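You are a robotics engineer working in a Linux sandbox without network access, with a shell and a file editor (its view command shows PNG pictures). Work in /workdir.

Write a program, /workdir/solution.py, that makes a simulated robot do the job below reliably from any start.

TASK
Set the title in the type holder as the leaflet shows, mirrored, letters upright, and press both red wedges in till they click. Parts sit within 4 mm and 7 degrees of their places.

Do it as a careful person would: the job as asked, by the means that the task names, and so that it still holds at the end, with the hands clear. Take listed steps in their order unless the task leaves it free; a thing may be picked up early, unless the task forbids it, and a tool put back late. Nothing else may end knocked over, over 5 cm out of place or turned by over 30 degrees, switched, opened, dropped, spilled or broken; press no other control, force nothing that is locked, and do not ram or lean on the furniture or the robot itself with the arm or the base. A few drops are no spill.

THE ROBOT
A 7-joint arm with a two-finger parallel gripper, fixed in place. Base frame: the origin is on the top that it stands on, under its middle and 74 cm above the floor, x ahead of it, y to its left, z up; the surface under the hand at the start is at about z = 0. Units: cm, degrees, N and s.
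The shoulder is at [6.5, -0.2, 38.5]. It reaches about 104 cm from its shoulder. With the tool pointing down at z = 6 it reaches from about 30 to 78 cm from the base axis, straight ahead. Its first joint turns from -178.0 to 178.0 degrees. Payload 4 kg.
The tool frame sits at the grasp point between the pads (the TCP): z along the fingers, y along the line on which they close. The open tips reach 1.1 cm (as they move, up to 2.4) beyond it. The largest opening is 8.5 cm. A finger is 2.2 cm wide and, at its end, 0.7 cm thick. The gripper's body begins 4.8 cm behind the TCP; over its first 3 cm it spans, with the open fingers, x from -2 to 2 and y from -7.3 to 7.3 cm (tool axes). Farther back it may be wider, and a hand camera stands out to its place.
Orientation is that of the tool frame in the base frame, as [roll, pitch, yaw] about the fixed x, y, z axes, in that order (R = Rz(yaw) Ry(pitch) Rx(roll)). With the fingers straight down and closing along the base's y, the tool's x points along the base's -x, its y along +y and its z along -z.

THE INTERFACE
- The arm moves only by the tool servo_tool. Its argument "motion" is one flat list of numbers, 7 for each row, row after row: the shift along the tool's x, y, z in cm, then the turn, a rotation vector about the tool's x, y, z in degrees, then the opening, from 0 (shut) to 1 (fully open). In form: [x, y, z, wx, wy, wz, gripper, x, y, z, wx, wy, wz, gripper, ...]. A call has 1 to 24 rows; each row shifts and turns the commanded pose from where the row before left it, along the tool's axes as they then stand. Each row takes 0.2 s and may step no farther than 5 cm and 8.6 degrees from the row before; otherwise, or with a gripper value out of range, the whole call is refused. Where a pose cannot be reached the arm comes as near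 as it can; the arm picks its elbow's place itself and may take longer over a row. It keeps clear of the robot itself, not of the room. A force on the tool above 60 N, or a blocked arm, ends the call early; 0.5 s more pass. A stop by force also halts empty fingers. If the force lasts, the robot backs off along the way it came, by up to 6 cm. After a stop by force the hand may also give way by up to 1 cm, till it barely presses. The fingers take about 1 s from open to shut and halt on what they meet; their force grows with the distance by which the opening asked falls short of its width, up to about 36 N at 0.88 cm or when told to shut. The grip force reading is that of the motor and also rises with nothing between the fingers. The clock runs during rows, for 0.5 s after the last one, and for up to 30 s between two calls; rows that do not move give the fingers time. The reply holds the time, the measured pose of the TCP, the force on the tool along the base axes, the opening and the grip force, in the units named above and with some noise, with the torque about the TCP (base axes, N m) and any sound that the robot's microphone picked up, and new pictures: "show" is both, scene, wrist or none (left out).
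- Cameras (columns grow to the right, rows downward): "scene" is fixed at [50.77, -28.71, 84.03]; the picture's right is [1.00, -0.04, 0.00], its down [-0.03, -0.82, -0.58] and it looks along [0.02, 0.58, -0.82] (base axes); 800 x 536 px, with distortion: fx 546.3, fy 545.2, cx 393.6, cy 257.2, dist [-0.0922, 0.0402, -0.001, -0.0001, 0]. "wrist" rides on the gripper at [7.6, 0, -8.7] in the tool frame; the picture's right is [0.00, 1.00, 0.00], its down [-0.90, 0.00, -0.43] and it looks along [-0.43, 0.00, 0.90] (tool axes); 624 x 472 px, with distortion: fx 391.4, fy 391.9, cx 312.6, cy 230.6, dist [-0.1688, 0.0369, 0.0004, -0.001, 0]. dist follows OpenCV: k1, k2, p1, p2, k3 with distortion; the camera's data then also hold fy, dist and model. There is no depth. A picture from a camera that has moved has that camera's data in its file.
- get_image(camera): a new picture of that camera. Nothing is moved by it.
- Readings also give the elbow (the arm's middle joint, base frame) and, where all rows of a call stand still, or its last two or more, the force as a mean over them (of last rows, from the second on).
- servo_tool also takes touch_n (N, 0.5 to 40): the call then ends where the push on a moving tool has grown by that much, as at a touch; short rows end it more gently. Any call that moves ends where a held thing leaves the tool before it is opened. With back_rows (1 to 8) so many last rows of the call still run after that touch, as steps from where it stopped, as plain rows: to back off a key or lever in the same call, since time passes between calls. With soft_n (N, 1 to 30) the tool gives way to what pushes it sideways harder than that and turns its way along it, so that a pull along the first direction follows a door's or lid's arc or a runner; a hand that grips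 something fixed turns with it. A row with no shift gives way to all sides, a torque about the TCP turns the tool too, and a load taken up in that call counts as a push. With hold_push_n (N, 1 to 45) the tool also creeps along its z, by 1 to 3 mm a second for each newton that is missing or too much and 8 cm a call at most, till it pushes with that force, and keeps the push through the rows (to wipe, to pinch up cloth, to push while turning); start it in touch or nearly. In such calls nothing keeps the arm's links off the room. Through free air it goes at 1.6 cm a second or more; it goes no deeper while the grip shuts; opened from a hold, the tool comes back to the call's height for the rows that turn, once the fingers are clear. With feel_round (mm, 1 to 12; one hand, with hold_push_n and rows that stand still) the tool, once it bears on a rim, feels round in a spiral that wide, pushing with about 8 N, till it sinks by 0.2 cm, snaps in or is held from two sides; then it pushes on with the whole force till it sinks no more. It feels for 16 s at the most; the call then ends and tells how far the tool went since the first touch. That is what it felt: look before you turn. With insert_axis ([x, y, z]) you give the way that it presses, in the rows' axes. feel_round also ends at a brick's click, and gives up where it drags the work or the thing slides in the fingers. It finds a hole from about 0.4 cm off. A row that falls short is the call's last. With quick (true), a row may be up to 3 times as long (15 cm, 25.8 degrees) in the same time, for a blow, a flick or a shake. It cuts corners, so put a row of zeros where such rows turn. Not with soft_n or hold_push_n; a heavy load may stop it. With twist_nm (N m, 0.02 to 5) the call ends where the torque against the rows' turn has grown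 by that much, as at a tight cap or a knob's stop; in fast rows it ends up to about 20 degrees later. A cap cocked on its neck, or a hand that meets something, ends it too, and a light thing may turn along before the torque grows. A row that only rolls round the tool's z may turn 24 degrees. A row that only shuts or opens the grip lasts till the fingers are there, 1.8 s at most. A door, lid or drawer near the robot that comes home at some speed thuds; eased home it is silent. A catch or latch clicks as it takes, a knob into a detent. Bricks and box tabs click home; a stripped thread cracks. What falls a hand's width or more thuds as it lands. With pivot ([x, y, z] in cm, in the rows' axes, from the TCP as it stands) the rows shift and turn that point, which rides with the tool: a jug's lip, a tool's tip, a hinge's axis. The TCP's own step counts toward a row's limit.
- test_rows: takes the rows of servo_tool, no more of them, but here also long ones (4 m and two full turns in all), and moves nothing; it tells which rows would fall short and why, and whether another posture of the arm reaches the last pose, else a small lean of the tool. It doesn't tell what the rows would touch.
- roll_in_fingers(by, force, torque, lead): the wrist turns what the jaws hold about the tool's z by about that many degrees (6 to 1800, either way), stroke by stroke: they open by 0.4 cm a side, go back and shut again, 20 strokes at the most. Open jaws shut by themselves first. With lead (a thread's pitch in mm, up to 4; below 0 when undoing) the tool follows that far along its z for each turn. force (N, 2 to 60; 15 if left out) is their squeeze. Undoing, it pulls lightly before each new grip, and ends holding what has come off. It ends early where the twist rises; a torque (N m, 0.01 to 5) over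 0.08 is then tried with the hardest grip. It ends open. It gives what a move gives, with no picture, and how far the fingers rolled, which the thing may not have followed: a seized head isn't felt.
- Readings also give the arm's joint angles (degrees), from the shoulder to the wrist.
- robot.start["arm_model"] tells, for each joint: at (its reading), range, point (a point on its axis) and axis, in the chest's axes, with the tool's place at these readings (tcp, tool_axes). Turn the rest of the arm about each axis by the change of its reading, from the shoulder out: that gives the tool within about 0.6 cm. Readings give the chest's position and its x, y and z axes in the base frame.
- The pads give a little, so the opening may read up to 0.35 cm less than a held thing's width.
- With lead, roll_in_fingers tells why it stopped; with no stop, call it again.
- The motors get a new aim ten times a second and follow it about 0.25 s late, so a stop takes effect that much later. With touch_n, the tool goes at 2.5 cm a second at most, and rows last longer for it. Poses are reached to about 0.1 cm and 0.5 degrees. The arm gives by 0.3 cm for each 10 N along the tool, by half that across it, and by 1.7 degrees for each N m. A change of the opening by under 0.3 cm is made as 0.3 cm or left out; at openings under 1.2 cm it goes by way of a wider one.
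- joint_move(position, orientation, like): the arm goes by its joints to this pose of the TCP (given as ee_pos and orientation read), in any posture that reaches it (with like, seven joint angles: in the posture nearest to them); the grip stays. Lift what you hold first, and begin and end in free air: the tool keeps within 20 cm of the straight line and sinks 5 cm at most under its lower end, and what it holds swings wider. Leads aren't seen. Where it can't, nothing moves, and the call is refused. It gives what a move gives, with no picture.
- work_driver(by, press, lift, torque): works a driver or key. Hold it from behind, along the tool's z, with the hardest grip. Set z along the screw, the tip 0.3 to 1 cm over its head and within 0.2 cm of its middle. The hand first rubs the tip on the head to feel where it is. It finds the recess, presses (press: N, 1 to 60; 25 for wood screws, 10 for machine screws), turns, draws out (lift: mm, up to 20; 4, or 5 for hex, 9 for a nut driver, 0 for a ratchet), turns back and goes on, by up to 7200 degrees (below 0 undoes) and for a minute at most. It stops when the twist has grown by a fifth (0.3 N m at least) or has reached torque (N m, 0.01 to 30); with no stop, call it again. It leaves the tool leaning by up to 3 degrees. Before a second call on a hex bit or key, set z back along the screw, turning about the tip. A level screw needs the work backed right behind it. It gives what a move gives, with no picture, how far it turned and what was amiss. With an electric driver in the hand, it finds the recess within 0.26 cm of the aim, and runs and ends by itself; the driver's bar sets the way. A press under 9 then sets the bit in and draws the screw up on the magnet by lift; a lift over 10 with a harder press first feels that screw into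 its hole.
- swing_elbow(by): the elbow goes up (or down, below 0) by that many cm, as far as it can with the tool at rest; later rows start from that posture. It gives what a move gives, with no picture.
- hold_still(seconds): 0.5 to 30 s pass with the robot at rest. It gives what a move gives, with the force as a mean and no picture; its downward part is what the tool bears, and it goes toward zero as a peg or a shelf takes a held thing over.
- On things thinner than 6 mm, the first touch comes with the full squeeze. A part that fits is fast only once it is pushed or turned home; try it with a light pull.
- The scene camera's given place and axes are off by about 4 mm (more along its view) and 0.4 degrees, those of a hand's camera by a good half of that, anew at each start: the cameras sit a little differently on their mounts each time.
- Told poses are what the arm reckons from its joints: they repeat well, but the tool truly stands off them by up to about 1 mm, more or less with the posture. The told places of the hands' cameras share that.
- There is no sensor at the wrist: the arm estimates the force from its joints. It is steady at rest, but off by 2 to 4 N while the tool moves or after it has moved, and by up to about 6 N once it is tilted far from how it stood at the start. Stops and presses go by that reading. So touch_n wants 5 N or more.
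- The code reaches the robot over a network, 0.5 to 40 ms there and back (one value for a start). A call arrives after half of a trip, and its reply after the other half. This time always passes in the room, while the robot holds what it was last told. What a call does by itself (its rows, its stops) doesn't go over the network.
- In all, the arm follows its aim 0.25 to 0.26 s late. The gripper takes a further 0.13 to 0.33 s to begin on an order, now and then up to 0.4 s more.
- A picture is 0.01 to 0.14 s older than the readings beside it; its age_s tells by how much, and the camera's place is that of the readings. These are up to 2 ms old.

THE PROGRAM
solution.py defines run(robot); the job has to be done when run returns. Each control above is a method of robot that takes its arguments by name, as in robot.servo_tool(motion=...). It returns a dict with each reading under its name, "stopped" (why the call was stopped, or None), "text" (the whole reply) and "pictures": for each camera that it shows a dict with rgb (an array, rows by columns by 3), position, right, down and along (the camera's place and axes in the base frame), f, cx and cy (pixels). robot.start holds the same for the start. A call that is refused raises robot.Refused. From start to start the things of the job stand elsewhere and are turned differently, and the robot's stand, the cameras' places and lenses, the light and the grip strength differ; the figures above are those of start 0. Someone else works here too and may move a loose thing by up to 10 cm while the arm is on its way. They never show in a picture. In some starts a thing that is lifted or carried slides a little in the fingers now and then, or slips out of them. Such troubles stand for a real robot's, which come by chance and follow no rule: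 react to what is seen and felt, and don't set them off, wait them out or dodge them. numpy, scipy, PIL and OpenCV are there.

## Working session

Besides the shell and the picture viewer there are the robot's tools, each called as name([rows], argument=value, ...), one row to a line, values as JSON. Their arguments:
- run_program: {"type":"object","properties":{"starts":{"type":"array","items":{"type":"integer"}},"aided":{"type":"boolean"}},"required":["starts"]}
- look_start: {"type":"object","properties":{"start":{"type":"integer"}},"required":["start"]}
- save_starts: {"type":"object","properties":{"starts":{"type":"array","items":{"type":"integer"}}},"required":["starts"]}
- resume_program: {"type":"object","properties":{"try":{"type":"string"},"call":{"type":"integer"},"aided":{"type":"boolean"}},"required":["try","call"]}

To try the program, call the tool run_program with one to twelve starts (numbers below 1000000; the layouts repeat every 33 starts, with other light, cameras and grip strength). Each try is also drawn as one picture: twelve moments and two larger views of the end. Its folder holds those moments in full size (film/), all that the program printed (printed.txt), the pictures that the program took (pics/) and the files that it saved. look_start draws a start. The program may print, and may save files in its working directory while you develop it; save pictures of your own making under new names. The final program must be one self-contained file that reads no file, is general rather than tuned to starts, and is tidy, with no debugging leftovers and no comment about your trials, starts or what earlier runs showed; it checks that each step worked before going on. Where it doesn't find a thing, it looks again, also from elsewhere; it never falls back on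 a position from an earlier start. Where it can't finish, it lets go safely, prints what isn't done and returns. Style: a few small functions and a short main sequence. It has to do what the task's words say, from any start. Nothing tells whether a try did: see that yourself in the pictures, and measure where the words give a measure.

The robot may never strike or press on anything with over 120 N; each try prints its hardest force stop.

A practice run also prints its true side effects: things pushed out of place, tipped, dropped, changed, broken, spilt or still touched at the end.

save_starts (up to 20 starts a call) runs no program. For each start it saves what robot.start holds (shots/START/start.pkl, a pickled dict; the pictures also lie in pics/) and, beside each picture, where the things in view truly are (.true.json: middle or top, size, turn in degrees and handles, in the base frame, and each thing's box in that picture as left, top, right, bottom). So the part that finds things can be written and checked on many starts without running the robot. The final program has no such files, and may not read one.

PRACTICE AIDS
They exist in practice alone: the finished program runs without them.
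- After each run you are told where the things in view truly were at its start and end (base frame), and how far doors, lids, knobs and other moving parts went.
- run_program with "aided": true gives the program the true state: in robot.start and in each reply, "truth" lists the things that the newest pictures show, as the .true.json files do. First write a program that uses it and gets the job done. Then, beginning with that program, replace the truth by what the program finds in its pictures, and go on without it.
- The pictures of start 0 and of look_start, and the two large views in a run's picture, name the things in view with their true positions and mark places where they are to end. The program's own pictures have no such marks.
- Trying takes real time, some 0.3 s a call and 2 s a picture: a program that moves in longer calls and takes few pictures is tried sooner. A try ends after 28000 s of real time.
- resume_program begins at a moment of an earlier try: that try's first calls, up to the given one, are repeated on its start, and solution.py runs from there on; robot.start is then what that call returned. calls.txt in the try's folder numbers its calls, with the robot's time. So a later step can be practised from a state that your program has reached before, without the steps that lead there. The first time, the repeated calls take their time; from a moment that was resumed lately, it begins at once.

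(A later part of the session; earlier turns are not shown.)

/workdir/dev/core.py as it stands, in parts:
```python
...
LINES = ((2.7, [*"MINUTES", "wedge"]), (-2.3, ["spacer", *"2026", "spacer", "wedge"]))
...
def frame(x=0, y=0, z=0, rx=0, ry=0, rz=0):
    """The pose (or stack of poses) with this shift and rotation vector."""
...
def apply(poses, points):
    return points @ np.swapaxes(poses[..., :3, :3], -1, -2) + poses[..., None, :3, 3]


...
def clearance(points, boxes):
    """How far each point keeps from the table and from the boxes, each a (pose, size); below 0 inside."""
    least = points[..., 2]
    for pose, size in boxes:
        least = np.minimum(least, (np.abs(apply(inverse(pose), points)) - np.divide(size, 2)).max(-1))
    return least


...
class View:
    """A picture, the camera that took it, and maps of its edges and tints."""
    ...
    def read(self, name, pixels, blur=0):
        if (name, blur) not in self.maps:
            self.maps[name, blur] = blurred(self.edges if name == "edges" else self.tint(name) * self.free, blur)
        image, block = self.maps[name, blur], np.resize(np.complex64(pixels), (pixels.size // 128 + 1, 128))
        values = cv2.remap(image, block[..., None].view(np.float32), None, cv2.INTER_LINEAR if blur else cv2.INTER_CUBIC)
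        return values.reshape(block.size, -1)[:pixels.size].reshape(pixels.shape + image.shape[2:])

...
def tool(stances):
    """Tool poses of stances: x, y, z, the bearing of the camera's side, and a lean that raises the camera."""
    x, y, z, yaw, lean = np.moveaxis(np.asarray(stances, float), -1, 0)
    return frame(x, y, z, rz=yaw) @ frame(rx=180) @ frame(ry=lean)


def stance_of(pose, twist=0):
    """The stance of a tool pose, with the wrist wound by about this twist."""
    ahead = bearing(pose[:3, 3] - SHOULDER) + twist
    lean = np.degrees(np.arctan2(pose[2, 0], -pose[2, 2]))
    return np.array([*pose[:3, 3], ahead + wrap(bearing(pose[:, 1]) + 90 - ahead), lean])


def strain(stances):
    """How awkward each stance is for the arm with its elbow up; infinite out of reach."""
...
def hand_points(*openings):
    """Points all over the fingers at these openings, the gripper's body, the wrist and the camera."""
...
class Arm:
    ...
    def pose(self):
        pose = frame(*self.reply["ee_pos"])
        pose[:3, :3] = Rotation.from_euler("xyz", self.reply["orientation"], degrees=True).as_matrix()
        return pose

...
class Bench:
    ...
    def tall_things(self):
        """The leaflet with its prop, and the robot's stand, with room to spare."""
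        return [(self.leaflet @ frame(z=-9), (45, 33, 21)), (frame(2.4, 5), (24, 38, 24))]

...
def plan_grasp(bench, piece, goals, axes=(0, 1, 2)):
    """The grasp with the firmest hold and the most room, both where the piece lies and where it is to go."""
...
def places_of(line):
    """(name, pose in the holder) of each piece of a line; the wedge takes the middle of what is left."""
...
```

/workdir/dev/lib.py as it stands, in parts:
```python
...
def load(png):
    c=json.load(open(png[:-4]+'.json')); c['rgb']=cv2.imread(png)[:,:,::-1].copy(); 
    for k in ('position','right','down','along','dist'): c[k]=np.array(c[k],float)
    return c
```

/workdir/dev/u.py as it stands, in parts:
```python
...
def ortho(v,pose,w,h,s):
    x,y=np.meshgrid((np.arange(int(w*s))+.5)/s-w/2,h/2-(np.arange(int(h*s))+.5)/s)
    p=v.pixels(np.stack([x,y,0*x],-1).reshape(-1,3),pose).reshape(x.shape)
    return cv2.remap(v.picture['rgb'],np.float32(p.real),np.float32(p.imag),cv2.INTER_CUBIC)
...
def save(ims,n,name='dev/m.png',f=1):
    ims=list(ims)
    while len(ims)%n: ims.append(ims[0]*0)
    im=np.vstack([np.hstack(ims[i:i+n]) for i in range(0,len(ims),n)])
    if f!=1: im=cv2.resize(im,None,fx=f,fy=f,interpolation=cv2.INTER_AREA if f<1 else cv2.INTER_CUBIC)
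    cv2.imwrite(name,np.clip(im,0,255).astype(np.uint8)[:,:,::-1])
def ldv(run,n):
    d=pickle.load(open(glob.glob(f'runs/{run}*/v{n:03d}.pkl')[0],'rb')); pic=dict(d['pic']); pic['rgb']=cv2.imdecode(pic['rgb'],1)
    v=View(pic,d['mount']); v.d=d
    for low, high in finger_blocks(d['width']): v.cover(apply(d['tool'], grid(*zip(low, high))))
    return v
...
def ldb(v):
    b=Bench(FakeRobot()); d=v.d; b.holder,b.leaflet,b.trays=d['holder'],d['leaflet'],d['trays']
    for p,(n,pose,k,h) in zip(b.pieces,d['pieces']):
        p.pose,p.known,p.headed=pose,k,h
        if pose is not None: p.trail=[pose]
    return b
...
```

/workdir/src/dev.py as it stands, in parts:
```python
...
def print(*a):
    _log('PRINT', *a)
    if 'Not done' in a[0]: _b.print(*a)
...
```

```bash
cd /workdir && cat src/p5.py src/dev.py dev/x_drop.py dev/lg.py dev/u.py dev/plan_all.py
```

```text
# ---------------------------------------------------------------- handling

def grasp_options(piece, goals, leans):
    """(cost, width, levelled piece, goal, tool pose) of grasps that can take the piece to one of the goals."""
    options = []
    for axis, side in product(range(3), (-1, 1)):
        across, level = side * piece.pose[:3, axis], piece.pose.copy()
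        if abs(across[2]) > 0.72:
            continue
        level[:3, :3] = Rotation.align_vectors(across * [1, 1, 0], across)[0].as_matrix() @ level[:3, :3]
        for lean, (cost, goal) in product(leans, goals):
            start = tool([*level[:3, 3], bearing(across) + 90, lean])
            ends = np.array([stance_of(pose @ frame(z=-FINGERTIP)) for pose in (start, goal @ inverse(level) @ start)])
            if abs(goal[2, axis]) < 0.1 and -36 < ends[1, 4] < 63:
                cost += strain(ends).sum() + np.abs(ends[:, 4]).sum() / 50 + abs(ends[1, 3] - ends[0, 3]) / 400
                options.append((cost + 3 * abs(across[2]) + 0.3 * piece.failures * RANDOM.random(), axis, level, goal, start))
    return sorted((option for option in options if np.isfinite(option[0])), key=best)


def plan_grasp(bench, piece, goals, axes=(0, 1, 2)):
    """The grasp with the firmest hold and the most room, both where the piece lies and where it is to go."""
    shifts = grid(np.arange(-2, 2.01, 0.1), [0], np.arange(-1.6, 1.61, 0.1) - FINGERTIP)
    pad = grid(np.arange(-1.05, 1.1, 0.15), [0], FINGERTIP - np.arange(0.05, 3.5, 0.15))
    obstacles, choice = bench.obstacles(piece), (-np.inf, None)
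    for cost, axis, level, goal, start in grasp_options(piece, goals, (0, -10, 10, -20, 20, -30, 30, 40, 50, 60)):
        if 2.2 - cost < choice[0]:
            break
        if axis not in axes:
            continue
        inside = np.abs(apply(inverse(level) @ start, pad + shifts[:, None])) < piece.size / 2
        area = inside.all(2).sum(1) * 0.15 ** 2
        useful = shifts[area > 0.2]
        for extra in (1.4, 0.6):
            points, room = hand_points(piece.size[axis], piece.size[axis] + extra), 9
            for pose in (start, goal @ inverse(level) @ start):
                hand = apply(pose, points + [0, 0, -FINGERTIP])
                near = [box for box in obstacles if clearance(hand + [0, 0, 99], [(frame(z=99) @ box[0], box[1])]).min() < 3]
                close = points[clearance(hand, near) < max(3, clearance(hand, near).min() + 0.1)]
                room = np.minimum(room, clearance(apply(pose, close + useful[:, None]), near).min(1))
            value = np.minimum(area[area > 0.2], 2.2) + 0.3 * np.minimum(room, 0.5) - 12 * np.maximum(0.18 - room, 0)
            value = np.where(room > 0.02, value - cost - 0.15 - 0.5 * (extra < 1) - 0.05 * np.abs(useful[:, 0]), -np.inf)
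            if value.max() > choice[0]:
                grasp = start @ frame(*useful[value.argmax()])
                choice = value.max(), Grasp(inverse(grasp) @ level, inverse(piece.pose) @ grasp, piece.size[axis], extra, 0.5, goal)
    return choice[1]


def pick(bench, piece, grasp):
    """Has a last look at the piece, takes it and lifts it."""
    arm = bench.arm

    def stance(back):
        return stance_of(piece.pose @ grasp.hand @ frame(z=-back), twist)

    twist, arm.opening = 0, grasp.width + grasp.extra
    back = (TRAVEL - stance(0)[2]) / np.cos(np.radians(stance(0)[4]))
    bench.travel(stance(max(back, 4)))
    if not bench.confirm([arm.look()], piece, 0.2):
        raise Trouble("it is no longer where it was")
    twist = arm.twist()
    arm.go(stance(max(back, 4) - 1))
    if arm.go(stance(0), pace=0.5, touch=8) and arm.stance[2] > stance(0)[2] + 0.4:
        raise Trouble("the fingers met something")
    held = grasp.held.copy()
    held[[0, 2], 3] += (inverse(arm.pose()) @ tool(stance(0)))[[0, 2], 3]
    if abs(arm.grip(0) - grasp.width) > grasp.leeway:
        arm.grip(grasp.width + grasp.extra)
        raise Trouble("the fingers did not close on it")
    arm.held = held
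    arm.rise()


def release(arm, piece):
    piece.pose, arm.held = arm.pose() @ arm.held, None
    piece.trail.append(piece.pose)
    arm.grip(arm.reply["grip_width"] + 1.2)
    arm.rise()


def put_down(bench, piece, goal):
    """Sets the held piece down by touch; it is looked at afresh before it is used."""
    arm = bench.arm
    stance = stance_of(goal @ inverse(arm.held))
    bench.travel(arm.raised(stance), piece)
    if not arm.go(stance + [0, 0, 1.2, 0, 0], pace=0.5, touch=7):
        arm.go(stance, pace=0.25, touch=6)
    release(arm, piece)
    piece.known = False


def insert(bench, piece, place):
    """Lowers the held piece into its slot, a little short of its place, and slides it up to its neighbour."""
    arm, gap, twist = bench.arm, 0 if piece.name == "wedge" else 0.4, 0

    def stance(x=0, y=0, z=0):
        return stance_of(bench.holder @ frame(x, y, z) @ place @ inverse(arm.held), twist)

    bench.travel(arm.raised(stance(-gap)), piece)
    twist = arm.twist()
    bench.check_holder([arm.look()])
    bench.travel(arm.raised(stance(-gap)), piece)
    for x, y in ((0, 0), (0, 0.08), (0, -0.08), (-0.1, 0), (0.1, 0), (-0.1, 0.14), (-0.1, -0.14)):
        if not arm.go(stance(x - gap, y, 1.4), pace=0.5, touch=7):
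            arm.go(stance(x - gap, y, 0.06), pace=0.2, touch=6)
        height = arm.stance[2] - stance()[2]
        if height < 0.55:
            break
        arm.go(arm.stance + [0, 0, 0.6, 0, 0])
    else:
        raise Trouble("it does not go into its slot")
    if gap:
        arm.go(stance(0, y, max(height, 0.08)), pace=0.15)
    release(arm, piece)
    piece.pose, view = bench.holder @ place, arm.look()
    bench.check_holder([view])
    bench.confirm([view], piece)


def press(bench, wedge):
    """Presses a wedge down with the shut fingertips, harder and harder, till it clicks."""
    arm = bench.arm
    tops = [stance_of(wedge.pose @ frame(z=1.7 + FINGERTIP, rz=turn) @ frame(rx=180)) for turn in (0, 90, 180, 270)]
    top = min(tops, key=lambda stance: abs(stance[3] - arm.stance[3]) / 200 + strain(stance))
    arm.grip(0)
    bench.travel(arm.raised(top + [0, 0, 3, 0, 0]))
    resting, clicks = arm.reply["wrist_force"][2], arm.clicks
    arm.go(top - [0, 0, 0.5, 0, 0], pace=0.25, touch=6)
    for _ in range(20):
        deeper = arm.rows([np.r_[top[:2], arm.stance[2] - 0.2, top[3:]]])  # also undoes the arm's sideways sag
        if arm.clicks > clicks or arm.reply["wrist_force"][2] - resting > 50 or arm.send(deeper):
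            break
    arm.send(arm.straight(4, -1))
    arm.rise()
    if arm.clicks == clicks:
        raise Trouble("it did not click")


def let_go(bench, piece):
    """After trouble: brings the hand up clear, and sets down what it still holds."""
    arm = bench.arm
    for _ in range(3):
        with suppress(Trouble, arm.robot.Refused):
            if arm.held is not None and arm.reply["grip_width"] < 0.4:
                piece.pose, arm.held = arm.pose() @ arm.held, None
                piece.trail.append(piece.pose)
            arm.rise()
            if arm.held is not None:
                pose = arm.pose() @ arm.held
                pose[:3, 3] = *bench.free_spots(piece)[0, :2, 3], piece.height(pose) / 2
                put_down(bench, piece, pose)
            return


# ---------------------------------------------------------------- the job

def places_of(line):
    """(name, pose in the holder) of each piece of a line; the wedge takes the middle of what is left."""
    y, names = line
    edge, places = SLOT_END, []
    for name in names:
        width, _, height = Piece(name).size
        x = (edge - SLOT_END) / 2 if name == "wedge" else edge - 0.02 - width / 2
        places.append((name, frame(x, y, SLOT_FLOOR + (height - HOLDER_TOP) / 2)))
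        edge = x - width / 2
    return places


def sits_at(bench, piece, place):
    if not piece.known or not piece.upright():
        return False
    off = inverse(bench.holder @ place) @ piece.pose
    lined_up = off[0, 0] > np.cos(np.radians(8)) if piece.name in FACES else abs(off[0, 0]) > 0.9
    return np.abs(off[:3, 3]).max() < 0.25 and lined_up


def seated(bench, line):
    """The pieces that sit at the places of a line, up to its first gap."""
    pieces = []
    for name, place in places_of(line):
        there = [piece for piece in bench.pieces if piece.name == name and sits_at(bench, piece, place)]
        if not there:
            break
        pieces.append(there[0])
    return pieces


def staging(bench, piece, stands):
    """(cost, pose) of ways to set a piece down on a free spot, at best across the arm's reach."""
    spot = bench.free_spots(piece)[0]
    ahead = bearing(spot[:3, 3] - SHOULDER)
    return [(abs(abs(turn) - 90) / 90 * bool(stand),
             spot @ frame(z=piece.height(STANDS[stand]) / 2, rz=ahead + turn) @ STANDS[stand])
            for stand in stands for turn in range(-135, 181, 45)]


def set_aside(bench, piece):
    """Moves a piece to a free spot, the right way up if it can; tells whether it could be grasped."""
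    stand, flat = piece.stand()
    staged = flat and apart(piece.pose, bench.free_spots(piece)[0]) < 8
    choices = [[0]] if piece.headed or staged or stand == 0 else []
    for stands in choices + [[1, 2, 3, 4]] * (stand == 5) + [[stand]]:
        grasp = plan_grasp(bench, piece, staging(bench, piece, stands))
        if grasp:
            pick(bench, piece, grasp)
            put_down(bench, piece, grasp.goal)
            return True
    return False


def set_in(bench, piece, place):
    """Takes an upright piece straight to its place; tells whether it could be grasped for that."""
    goals = [(turn / 360, bench.holder @ place @ frame(rz=turn)) for turn in ((0,) if piece.name in FACES else (0, 180))]
    grasp = piece.upright() and plan_grasp(bench, piece, goals, axes=(1,))
    if grasp:
        place = inverse(bench.holder) @ grasp.goal
        pick(bench, piece, grasp._replace(leeway=0.2))
        insert(bench, piece, place)
    return bool(grasp)


def next_move(bench, line):
    """Clears one stray piece off the holder, or brings the line's next piece one step nearer to its place."""
    name, place = places_of(line)[len(seated(bench, line))]
    loose = [piece for piece in bench.pieces if not any(piece in seated(bench, each) for each in LINES)]
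    piece = min((piece for piece in loose if piece.name == name),
                key=lambda twin: apart(twin.pose, bench.holder @ place) + 20 * (not twin.upright()) if twin.known else 0)
    bench.busy = piece
    if not piece.known:
        return bench.locate(piece)
    strays = [other for other in loose if other is not piece and bench.on_holder(other)]
    if not strays and set_in(bench, piece, place):
        return
    hindering = [other for other in bench.pieces if other.known and apart(other.pose, piece.pose) < 4 and not other.locked
                 and other.name not in SPARES]
    for bench.busy in strays + sorted(hindering, key=lambda other: apart(other.pose, piece.pose)):
        if set_aside(bench, bench.busy):
            return bench.locate(bench.busy)
    raise Trouble("it cannot be grasped")


def set_line(bench, line):
    """Sets the pieces of a line one after another, looks the line over and presses its wedge."""
    clicks = bench.arm.clicks
    for _ in range(80):
        pieces = seated(bench, line)
        try:
            if len(pieces) < len(line[1]):
                next_move(bench, line)
                continue
            bench.survey(bench.holder @ frame(y=line[0]), 8.5)
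            if seated(bench, line) == pieces:
                bench.busy = pieces[-1]
                press(bench, bench.busy)
        except (Trouble, bench.arm.robot.Refused) as trouble:
            print(f"{bench.busy.name}: {trouble}")
            bench.busy.known = False
            bench.busy.failures += 1
            let_go(bench, bench.busy)
        if bench.arm.clicks > clicks:
            for piece in pieces:
                piece.known = piece.locked = True
            return
        if bench.busy.failures > 9:
            break
    raise Trouble(f"the {bench.busy.name} could not be set")


def run(robot):
    bench, undone = Bench(robot), list(LINES)
    try:
        bench.get_bearings()
        bench.take_stock()
        for line in LINES:
            set_line(bench, line)
            undone.remove(line)
    except (Trouble, robot.Refused) as trouble:
        print(f"Not done, as {trouble}:", "; ".join(" ".join(names) for _, names in undone))
    with suppress(Trouble, robot.Refused):
        bench.arm.go(np.r_[bench.arm.stance[:2], max(20, bench.arm.stance[2]), bench.arm.stance[3:]])


# ======== development wrapper (not part of the final program) ========
import pickle as _pk, time as _time, traceback as _tb, builtins as _b
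np.set_printoptions(suppress=True, linewidth=200, precision=2)
_L = open('log.txt', 'w'); _S = dict(n=0, bench=None, truth={}, t0=_time.time())
def _log(*a):
    b = _S['bench']
    _b.print('[%4.0f v%d]' % (b.arm.reply['clock'] if b else 0, _S['n']), *a, file=_L, flush=True)
def print(*a):
    _log('PRINT', *a)
    if 'Not done' in a[0]: _b.print(*a)
def _ps(p):
    if p is None: return 'None'
    return '(%.2f %.2f %.2f y%.0f up%s)' % (*p[:3, 3], bearing(p[:, 0]), np.round(p[2, :3], 2).tolist() if p[2, 2] < .999 else '')
_N = {'2': 'two', '0': 'zero', '6': 'six'}
def _true(name, p):
    key = {'spacer': 'spacer block', 'wedge': 'locking wedge'}.get(name) or (' %s type' % _N.get(name, name.lower()))
    L = [t for t in _S['bench'].arm.reply.get('truth') or _S.get('last', []) if key in t['name']]
    if not L or p is None: return ''
    t = min(L, key=lambda t: np.linalg.norm(t['centre'] - p[:3, 3]))
    return 'TRUE d%s y%.0f t%d' % (np.array(t['centre']) - p[:3, 3], t['yaw'], t['tilt'])
def _wrap(owner, name, after):
    f = getattr(owner, name) if owner else globals()[name]
    def g(*a, **k):
        t0 = _time.time()
        try: r = f(*a, **k)
        except Trouble as e:
            _log(name, 'RAISED', str(e)[:70]); raise
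        m = after(r, *a, **k)
        if m is not None: _log(name, m, '%.0fs' % (_time.time() - t0) if _time.time() - t0 > 3 else '')
        return r
    setattr(owner, name, g) if owner else globals().__setitem__(name, g)
def _look(v, arm):
    _S['n'] += 1; v.n = _S['n']; _S['last'] = arm.reply.get('truth') or []
    b = _S['bench']; pic = dict(v.picture); pic['rgb'] = cv2.imencode('.png', pic['rgb'])[1]
    _pk.dump(dict(pic=pic, mount=arm.mount, tool=arm.pose(), width=arm.reply['grip_width'], held=arm.held, truth=arm.reply.get('truth'),
                  holder=b.holder, leaflet=b.leaflet, trays=b.trays, pieces=[(p.name, p.pose, p.known, p.headed) for p in b.pieces]), open('v%03d.pkl' % v.n, 'wb'))
_wrap(Arm, 'look', _look)
_wrap(Bench, '__init__', lambda r, b, robot: _S.update(bench=b))
_wrap(None, 'find_holder', lambda r, *a: '%.2f %s' % (r[0], _ps(r[1])))
_wrap(None, 'find_leaflet', lambda r, *a: '%.2f %s' % (r[0], _ps(r[1])))
_wrap(None, 'calibrate', lambda r, *a: '%.2f %s %s' % (r[0], r[1][:3, 3], _ps(r[2])))
_wrap(Bench, 'get_bearings', lambda r, b: 'red %s' % [np.round(s[:2, 3]).tolist() for s in b.red_spots])
_wrap(Bench, 'note', lambda r, b, v, p, pose: '%s %s headed=%s fit %.2f %s' % (p.name, _ps(p.pose), p.headed, match(v, p.shape, p.pose[None], .7)[0], _true(p.name, p.pose)))
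_wrap(Bench, 'survey', lambda r, b, c, rad, w=(): '%s r%d lost: %s' % (c[:2, 3], rad, [p.name for p in b.pieces if not p.known]))
def _refit(r, views, piece, pose, play=.15):
    import sys
    who = sys._getframe(2).f_code.co_name
    if who == 'find_upright' or (len(views) > 1 and r[0] > .9 and apart(r[1], pose) < .15): return
    return '%s %s %.2f d%s %.1f %s' % (who, piece.name, r[0], (inverse(pose) @ r[1])[:2, 3], bearing((inverse(pose) @ r[1])[:, 0]), _true(piece.name, r[1]))
_wrap(None, 'refit', _refit)
_ch = Bench.check_holder
def _check(b, views):
    h = b.holder; _ch(b, views); d = inverse(h) @ b.holder; sc = match(views, HOLDER, b.holder[None], .7, 0)[0]
    if sc < .5 or np.abs(d[:2, 3]).max() > .07: _log('holder', '%.2f' % sc, d[:2, 3], '%.2f' % bearing(d[:, 0]))
Bench.check_holder = _check
class _Abort(Exception): pass
_LIMIT = 1500
def _watch(r, arm, *a, **k):
    if arm.reply['clock'] > _LIMIT or sum(p.failures for p in _S['bench'].pieces) > 14: raise _Abort()
_wrap(Arm, 'go', _watch)
_wrap(Arm, 'unwind', lambda r, arm, a: round(a))
_wrap(None, 'plan_grasp', lambda r, b, p, *a, **k: '%s ' % p.name + ('None' if r is None else 'w%.1f+%.1f held%s %s -> %s' % (r.width, r.extra, r.held[:3, 3], stance_of(p.pose @ r.hand).round(), stance_of(r.goal @ inverse(r.held)).round())))
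_wrap(None, 'pick', lambda r, b, p, g: '%s w%.2f J%s' % (p.name, b.arm.reply['grip_width'], np.round(b.arm.reply['joint angles']).astype(int)))
_wrap(None, 'put_down', lambda r, b, p, g: '%s %s' % (p.name, _ps(p.pose)))
_wrap(None, 'insert', lambda r, b, p, pl: '%s known=%s off%s J%s' % (p.name, p.known, (inverse(b.holder @ pl) @ p.pose)[:3, 3], np.round(b.arm.reply['joint angles']).astype(int)))
_wrap(None, 'press', lambda r, *a: 'ok')
_wrap(Arm, 'go', lambda r, arm, *s, **k: 'touch %.2f above F%s' % (arm.stance[2] - s[-1][2], arm.reply['wrist_force']) if r else None)
_wrap(Arm, 'can_follow', lambda r, arm, s: None if r else 'NO %s from %s J%s' % (np.round(s).tolist(), arm.stance.round(), arm.reply['joint angles']))
_wrap(Arm, 'send', lambda r, arm, *a, **k: 'heard %s F%s' % (arm.reply['heard'], arm.reply['wrist_force']) if arm.reply.get('heard') else None)
_run = run
def run(robot):
    try: _run(robot)
    except Exception: _log(_tb.format_exc()); _b.print(_tb.format_exc()[-200:])
    _log('END real %.0fs' % (_time.time() - _S['t0']))
_LIMIT = 1400
_R = np.random.default_rng(int(_time.time() * 1000) % 2**31)
_send = Arm.send
_D = dict(n=0, per={})
def _dsend(arm, rows, **o):
    b = _S['bench']; rows = np.array(rows)
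    if arm.held is not None and not o and len(rows) > 5 and _D['n'] < 8 and _D['per'].get(id(b.busy), 0) < 1 and _R.random() < .5:
        k = len(rows) - 3 if _R.random() < .35 else _R.integers(0, 3) if _R.random() < .3 else _R.integers(0, len(rows) - 2)
        rows[k:, 6] = (arm.reply['grip_width'] + 1) / 8.5; rows = np.vstack([rows[:k + 4], [0, 0, 0, 0, 0, 0, rows[-1, 6]]])[:24]
        _D['n'] += 1; _D['per'][id(b.busy)] = 1
        _send(arm, rows); _log('INJECTED', b.busy.name, k, arm.stance.round(1))
        _send(arm, arm.straight(1)); _send(arm, arm.straight(2)); _log('still held?')
        return None
    return _send(arm, rows, **o)
Arm.send = _dsend
import sys,re,glob
f=glob.glob(f'runs/{sys.argv[1]}*/log.txt')[0]; lo,hi=(int(sys.argv[2]),int(sys.argv[3])) if len(sys.argv)>2 else (0,1e9)
for l in open(f):
    m=re.match(r'\[ *(\d+) v(\d+)\] (.*)',l)
    if not m: continue
    t,v,s=int(m[1]),int(m[2]),m[3]
    if not lo<=t<=hi: continue
    w=s.split()
    if w[0]=='refit' and float(w[3])>0.93: continue
    if w[0]=='note' and 'up)' in s and w[1] not in('spacer','wedge') and t<150 and ('TRUE d[-0.' in s or 'TRUE d[ 0.' in s or 'TRUE d[0.' in s or 'TRUE' not in s): continue
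    if w[0]=='pick' and 'RAISED' not in s: continue
    if w[0]=='insert' and 'known=True' in s: continue
    if w[0]=='plan_grasp' and 'w1.8+1.4' in s and not re.search(r'[3-6]0\.\]',s): continue
    if 'RAISED' in s and w[0] in('go','pick','insert','press'): continue
    print(t,'v%d'%v,re.sub(r' +',' ',s)[:170])
import sys,time,pickle,json,glob
np.set_printoptions(suppress=True,linewidth=200,precision=2)
FIX0=frame(0.335,-0.002,-0.263,0.143,-0.467,0.096)
def draw(im,v,shape,pose,col):
    e=v.pixels(shape.ends.reshape(-1,3),pose).reshape(-1,2)
    eye=(inverse(pose)@v.pose)[:3,3]
    vis=((eye-shape.ends[:,:1])*shape.normals.swapaxes(0,1)).sum(2).max(1)>0
    for a,b in e[vis]: cv2.line(im,(int(a.real*8),int(a.imag*8)),(int(b.real*8),int(b.imag*8)),col,1,cv2.LINE_AA,3)
def ortho(v,pose,w,h,s):
    x,y=np.meshgrid((np.arange(int(w*s))+.5)/s-w/2,h/2-(np.arange(int(h*s))+.5)/s)
    p=v.pixels(np.stack([x,y,0*x],-1).reshape(-1,3),pose).reshape(x.shape)
    return cv2.remap(v.picture['rgb'],np.float32(p.real),np.float32(p.imag),cv2.INTER_CUBIC)
def ldpng(png):
    c=json.load(open(png[:-4]+'.json')); c['rgb']=cv2.imread(png)[:,:,::-1].copy(); return c
def ld(run,n): return pickle.load(open(f'runs/{run}/{n}.pkl','rb'))
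def save(ims,n,name='dev/m.png',f=1):
    ims=list(ims)
    while len(ims)%n: ims.append(ims[0]*0)
    im=np.vstack([np.hstack(ims[i:i+n]) for i in range(0,len(ims),n)])
    if f!=1: im=cv2.resize(im,None,fx=f,fy=f,interpolation=cv2.INTER_AREA if f<1 else cv2.INTER_CUBIC)
    cv2.imwrite(name,np.clip(im,0,255).astype(np.uint8)[:,:,::-1])
def ldv(run,n):
    d=pickle.load(open(glob.glob(f'runs/{run}*/v{n:03d}.pkl')[0],'rb')); pic=dict(d['pic']); pic['rgb']=cv2.imdecode(pic['rgb'],1)
    v=View(pic,d['mount']); v.d=d
    for low, high in finger_blocks(d['width']): v.cover(apply(d['tool'], grid(*zip(low, high))))
    return v
class FakeRobot:
    start={'ee_pos':[40,0,30],'orientation':[180,0,0],'joint angles':[0]*7}
def ldb(v):
    b=Bench(FakeRobot()); d=v.d; b.holder,b.leaflet,b.trays=d['holder'],d['leaflet'],d['trays']
    for p,(n,pose,k,h) in zip(b.pieces,d['pieces']):
        p.pose,p.known,p.headed=pose,k,h
        if pose is not None: p.trail=[pose]
    return b
def ps(p): return 'None' if p is None else '(%.2f %.2f %.2f y%.0f up%s)' % (*p[:3, 3], bearing(p[:, 0]), np.round(p[2, :3], 2).tolist() if p[2, 2] < .999 else '')
exec(open('dev/core.py').read()); exec(open('dev/u.py').read())
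NM={'two':'2','zero':'0','six':'6'}
def mk(k):
    fn=f'dev/cache_{k}.pkl'
    import os
    if not os.path.exists(fn):
        s=pickle.load(open(f'shots/{k}/start.pkl','rb'));v=View(s['pictures']['scene'])
        T=find_trays([v],frame(40),70)[:2]; h=find_holder([v],sum(t[0] for t in T)/len(T),18)[1]; l=find_leaflet([v],h)[1]
        pickle.dump((T,h,l),open(fn,'wb'))
    T,h,l=pickle.load(open(fn,'rb'))
    th=json.load(open(f'shots/{k}/pics/000_scene.true.json'))['things']
    b=Bench(FakeRobot()); H=th[0]; b.holder=frame(*H['centre'],rz=H['yaw']); off=b.holder[:3,3]-h[:3,3]
    b.leaflet=frame(*off)@l; b.trays=[(frame(*off)@p,np.array(sz)) for p,sz in T]
    for t in th[1:]:
        w=t['name'].split(); n='spacer' if 'spacer' in w else 'wedge' if 'wedge' in w else NM.get(w[1],w[1].upper())
        p=next(p for p in b.pieces if p.name==n and not p.known); p.known=True
        p.pose=frame(*t['centre'],rz=t['yaw'])@(frame(ry=-90) if t['tilt']>45 else np.eye(4))
    return b
if __name__=='__main__':
  for k in range(int(sys.argv[1]),int(sys.argv[2])):
    b=mk(k); out=[]; t0=time.time()
    for line in LINES:
        for name,place in places_of(line):
            L=[p for p in b.pieces if p.name==name and p.known and not p.locked]
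            if not L: continue
            p=min(L,key=lambda p:not p.upright())
            if not p.upright():
                g0=plan_grasp(b,p,staging(b,p,[0])); g=plan_grasp(b,p,staging(b,p,[p.stand()[0]]))
                f=lambda g:'NONE' if g is None else '%.0f>%.0f'%(stance_of(p.pose@g.hand)[4],stance_of(g.goal@inverse(g.held))[4])
                out.append('[lying r%.0f up:%s flat:%s'%(apart(p.pose,frame(6)),f(g0),f(g)))
                if g is not None:
                    p.pose=g.goal; g0=plan_grasp(b,p,staging(b,p,[0])); out.append(f(g0)); p.pose=g.goal@frame(rx=180);g0=plan_grasp(b,p,staging(b,p,[0])); out.append(f(g0)+']')
                if g0 is None: continue
                p.pose=g0.goal
            goals=[(turn / 360, b.holder @ place @ frame(rz=turn)) for turn in ((0,) if p.name in FACES else (0, 180))]
            g=plan_grasp(b,p,goals,axes=(1,))
            if g is None: out.append(name+':NONE r%.0f'%apart(p.pose,frame(6)))
            else:
                a,e=stance_of(p.pose@g.hand),stance_of(g.goal@inverse(g.held))
                if abs(a[4])>15 or g.extra<1 or g.held[2,3]>2.9: out.append('%s:%.0f%s'%(name,a[4],'n'*(g.extra<1)+'h'*int(g.held[2,3]>2.9)))
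            p.pose=b.holder@place; p.locked=True
    print(k,'r%.0f'%apart(b.holder,frame(6)),*out,'%.0fs'%(time.time()-t0),flush=True)
```

```bash
cd /workdir && ls runs/016_start7 | head -5; ls runs/016_start7 | wc -l; python dev/lg.py 016_start7 150 2000 | head -70
```

```text
calls.txt
film.png
log.txt
printed.txt
solution.py
67
171 v17 INJECTED I 9 [ 42. -21.4 9.7 -116. 0. ]
172 v17 send RAISED it slipped out of the fingers
172 v17 PRINT I: it slipped out of the fingers
185 v20 note I (41.04 -24.03 0.50 y-75 up[1.0, 0.0, -0.0]) headed=True fit 1.55 TRUE d[ 0.06 0.03 -0. ] y86 t90 
185 v20 survey [ 42.36 -20.75] r8 lost: ['wedge'] 21s
185 v20 plan_grasp I w1.8+1.4 held[-0.4 0. 2.88] [ 41. -26. 3. -104. -30.] -> [ 49. -37. 3. -133. 60.] 
216 v21 put_down I (47.63 -39.11 1.36 y47 up) 22s
230 v24 note I (47.64 -39.15 1.40 y47 up) headed=True fit 1.13 TRUE d[-0.04 0.05 0. ] y47 t0 
230 v24 survey [ 47.63 -39.11] r8 lost: ['wedge'] 22s
276 v28 INJECTED N 0 [ 35.4 -25.2 9.8 -177.4 0.3]
278 v28 send RAISED it slipped out of the fingers
278 v28 PRINT N: it slipped out of the fingers
290 v31 note N (29.40 -23.15 1.90 y-0 up) headed=True fit 0.96 TRUE d[-0. -0.05 0. ] y0 t0 
290 v31 survey [ 35.82 -25.12] r8 lost: ['wedge'] 19s
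332 v34 unwind -39 7s
332 v34 PRINT U: there is no way to that place
344 v37 note U (26.65 -16.21 1.90 y4 up) headed=True fit 0.89 TRUE d[-0.05 0.01 0. ] y4 t0 
344 v37 survey [ 26.62 -16.2 ] r8 lost: ['wedge'] 19s
350 v37 unwind -39 9s
350 v37 PRINT U: there is no way to that place
362 v40 note U (26.66 -16.21 1.90 y4 up) headed=True fit 0.89 TRUE d[-0.06 0.01 0. ] y4 t0 
362 v40 survey [ 26.65 -16.21] r8 lost: ['wedge'] 19s
369 v40 unwind -39 9s
369 v40 PRINT U: there is no way to that place
380 v43 note U (26.64 -16.20 1.90 y4 up) headed=True fit 0.89 TRUE d[-0.04 -0. 0. ] y4 t0 
380 v43 survey [ 26.66 -16.21] r8 lost: ['wedge'] 17s
387 v43 unwind -39 7s
387 v43 PRINT U: there is no way to that place
398 v46 note U (26.64 -16.21 1.90 y4 up) headed=True fit 0.90 TRUE d[-0.04 0.01 -0. ] y4 t0 
398 v46 survey [ 26.64 -16.2 ] r8 lost: ['wedge'] 17s
405 v46 unwind -39 6s
405 v46 PRINT U: there is no way to that place
417 v49 note U (26.65 -16.21 1.90 y4 up) headed=True fit 0.90 TRUE d[-0.05 0.01 0. ] y4 t0 
417 v49 survey [ 26.64 -16.21] r8 lost: ['wedge'] 18s
424 v49 unwind -39 7s
424 v49 PRINT U: there is no way to that place
435 v52 note U (26.65 -16.20 1.90 y4 up) headed=True fit 0.90 TRUE d[-0.05 0. -0. ] y4 t0 
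435 v52 survey [ 26.65 -16.21] r8 lost: ['wedge'] 17s
442 v52 unwind -39 9s
442 v52 PRINT U: there is no way to that place
454 v55 note U (26.64 -16.19 1.90 y4 up) headed=True fit 0.91 TRUE d[-0.04 -0.01 0. ] y4 t0 
454 v55 survey [ 26.65 -16.2 ] r8 lost: ['wedge'] 18s
460 v55 unwind -39 8s
460 v55 PRINT U: there is no way to that place
472 v58 note U (26.65 -16.20 1.90 y4 up) headed=True fit 0.91 TRUE d[-0.05 0. -0. ] y4 t0 
472 v58 survey [ 26.64 -16.19] r8 lost: ['wedge'] 18s
479 v58 unwind -39 8s
479 v58 PRINT U: there is no way to that place
490 v61 note U (26.65 -16.20 1.90 y4 up) headed=True fit 0.89 TRUE d[-0.05 -0. -0. ] y4 t0 
490 v61 survey [ 26.65 -16.2 ] r8 lost: ['wedge'] 18s
506 v62 INJECTED U 8 [ 43. -30.5 9.9 -154.5 10. ]
507 v62 send RAISED it slipped out of the fingers
507 v62 PRINT U: it slipped out of the fingers
507 v62 PRINT Not done, as the U could not be set: M I N U T E S wedge; spacer 2 0 2 6 spacer wedge
508 v62 END real 954s
```

```bash
cd /workdir && grep -n "plan_grasp U" runs/016_start7/log.txt | head -12; for r in 5 20; do echo == $r; grep -B6 -m1 "no way to that" runs/016_start$r/log.txt | cut -c1-260; done; cat > dev/t6.py <<'E'
exec(open('dev/core.py').read()); exec(open('dev/u.py').read())
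v=ldv('016_start7',40); b=ldb(v); p=b.pieces[3]; p.known=True
name,place=places_of(LINES[0])[3]
g=plan_grasp(b,p,[(0,b.holder@place)],axes=(1,))
st=lambda back: stance_of(p.pose@g.hand@frame(z=-back))
for back in (0,4,7): print(st(back),strain(st(back)),clearance(apply(tool(st(back)),hand_points(8.5)),b.tall_things()).min())
E
python dev/t6.py
```

```text
68:[ 327 v34] plan_grasp U w1.8+1.4 held[-0.5   0.    2.38] [  26.  -16.    4. -176.    0.] -> [ 46. -19.   5. -44.  -0.] 
74:[ 344 v37] plan_grasp U w1.8+1.4 held[-0.5   0.    2.38] [  26.  -16.    4. -176.    0.] -> [ 46. -19.   5. -44.  -0.] 
80:[ 362 v40] plan_grasp U w1.8+1.4 held[-0.5   0.    2.38] [  26.  -16.    4. -176.    0.] -> [ 46. -19.   5. -44.  -0.] 
86:[ 380 v43] plan_grasp U w1.8+1.4 held[-0.5   0.    2.38] [  26.  -16.    4. -176.    0.] -> [ 46. -19.   5. -44.  -0.] 
92:[ 398 v46] plan_grasp U w1.8+1.4 held[-0.5   0.    2.38] [  26.  -16.    4. -176.    0.] -> [ 46. -19.   5. -44.  -0.] 
98:[ 417 v49] plan_grasp U w1.8+1.4 held[-0.5   0.    2.38] [  26.  -16.    4. -176.    0.] -> [ 46. -19.   5. -44.  -0.] 
104:[ 435 v52] plan_grasp U w1.8+1.4 held[-0.5   0.    2.38] [  26.  -16.    4. -176.    0.] -> [ 46. -19.   5. -44.  -0.] 
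110:[ 454 v55] plan_grasp U w1.8+1.4 held[-0.5  -0.    2.38] [  26.  -16.    4. -176.    0.] -> [ 46. -19.   5. -44.  -0.] 
116:[ 472 v58] plan_grasp U w1.8+1.4 held[-0.5  -0.    2.38] [  26.  -16.    4. -176.    0.] -> [ 46. -19.   5. -44.  -0.] 
122:[ 490 v61] plan_grasp U w1.8+1.4 held[-0.6   0.    2.28] [  26.  -16.    4. -176.   10.] -> [ 45. -19.   5. -44.  10.] 
== 5
[ 145 v17] note S (26.29 9.80 1.90 y53 up) headed=True fit 0.85 TRUE d[-0.09 -0.   -0.  ] y53 t0 
[ 145 v17] survey [32.46 14.61] r8 lost: ['wedge'] 17s
[ 145 v17] plan_grasp M w1.8+1.4 held[0.4  0.   2.68] [ 30.  15.   4.  65. -30.] -> [ 42.  17.   5. 188. -30.] 
[ 153 v18] refit confirm M 0.96 d[0.04 0.05] -0.2 TRUE d[-0.05 -0.06 -0.  ] y65 t0 
[ 160 v18] pick M w1.81 J[ 30  51 -19 111  29  54  -6] 24s
[ 164 v18] unwind 25 8s
[ 164 v18] insert RAISED there is no way to that place
== 20
[1002 v110] go touch 0.19 above F[-1.7, -0.7, 2.0] 3s
[1006 v110] put_down spacer (53.75 -26.16 1.09 y151 up[0.0, -1.0, -0.01]) 21s
[1021 v113] note spacer (54.13 -26.31 0.90 y-119 up[0.0, -1.0, -0.0]) headed=True fit 0.76 TRUE d[-0.03  0.01 -0.  ] y62 t90 
[1021 v113] survey [ 53.75 -26.16] r8 lost: [] 23s
[1021 v113] plan_grasp spacer w3.0+1.4 held[-0.7  -0.    2.58] [ 56. -27.   3. -29. -30.] -> [ 52. -27.   3.  16.  60.] 
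[1031 v113] unwind -29 12s
[1031 v113] pick RAISED there is no way to that place
[  26.15  -16.24    4.28 -175.84    0.  ] 2.1174751763445654 1.1196565611531675
[  26.15  -16.24    8.28 -175.84    0.  ] inf 4.279999999819786
[  26.15  -16.24   11.28 -175.84    0.  ] 2.1174751763445654 7.279999999819786
```

```bash
cd /workdir && ls shots | wc -l; ls shots/28 shots/28/pics; cat > dev/t6.py <<'E'
exec(open('dev/core.py').read()); exec(open('dev/u.py').read())
ims=[]
for k in range(33):
    s=pickle.load(open(f'shots/{k}/start.pkl','rb'));v=View(s['pictures']['scene'])
    im=ortho(v,frame(35,0,0),130,170,1.6).copy()
    c=lambda x,y:(int((x-35+65)*1.6),int((85-y)*1.6))
    for r in (42,58): cv2.circle(im,c(6,0),int(r*1.6),(0,255,0),1)
    cv2.putText(im,str(k),(4,16),0,.55,(255,255,0),2)
    ims.append(im)
save(ims,9)
E
python dev/t6.py
```

```text
36
shots/28:
pics
start.pkl

shots/28/pics:
000_scene.json
000_scene.png
000_scene.true.json
000_wrist.json
000_wrist.png
000_wrist.true.json
```

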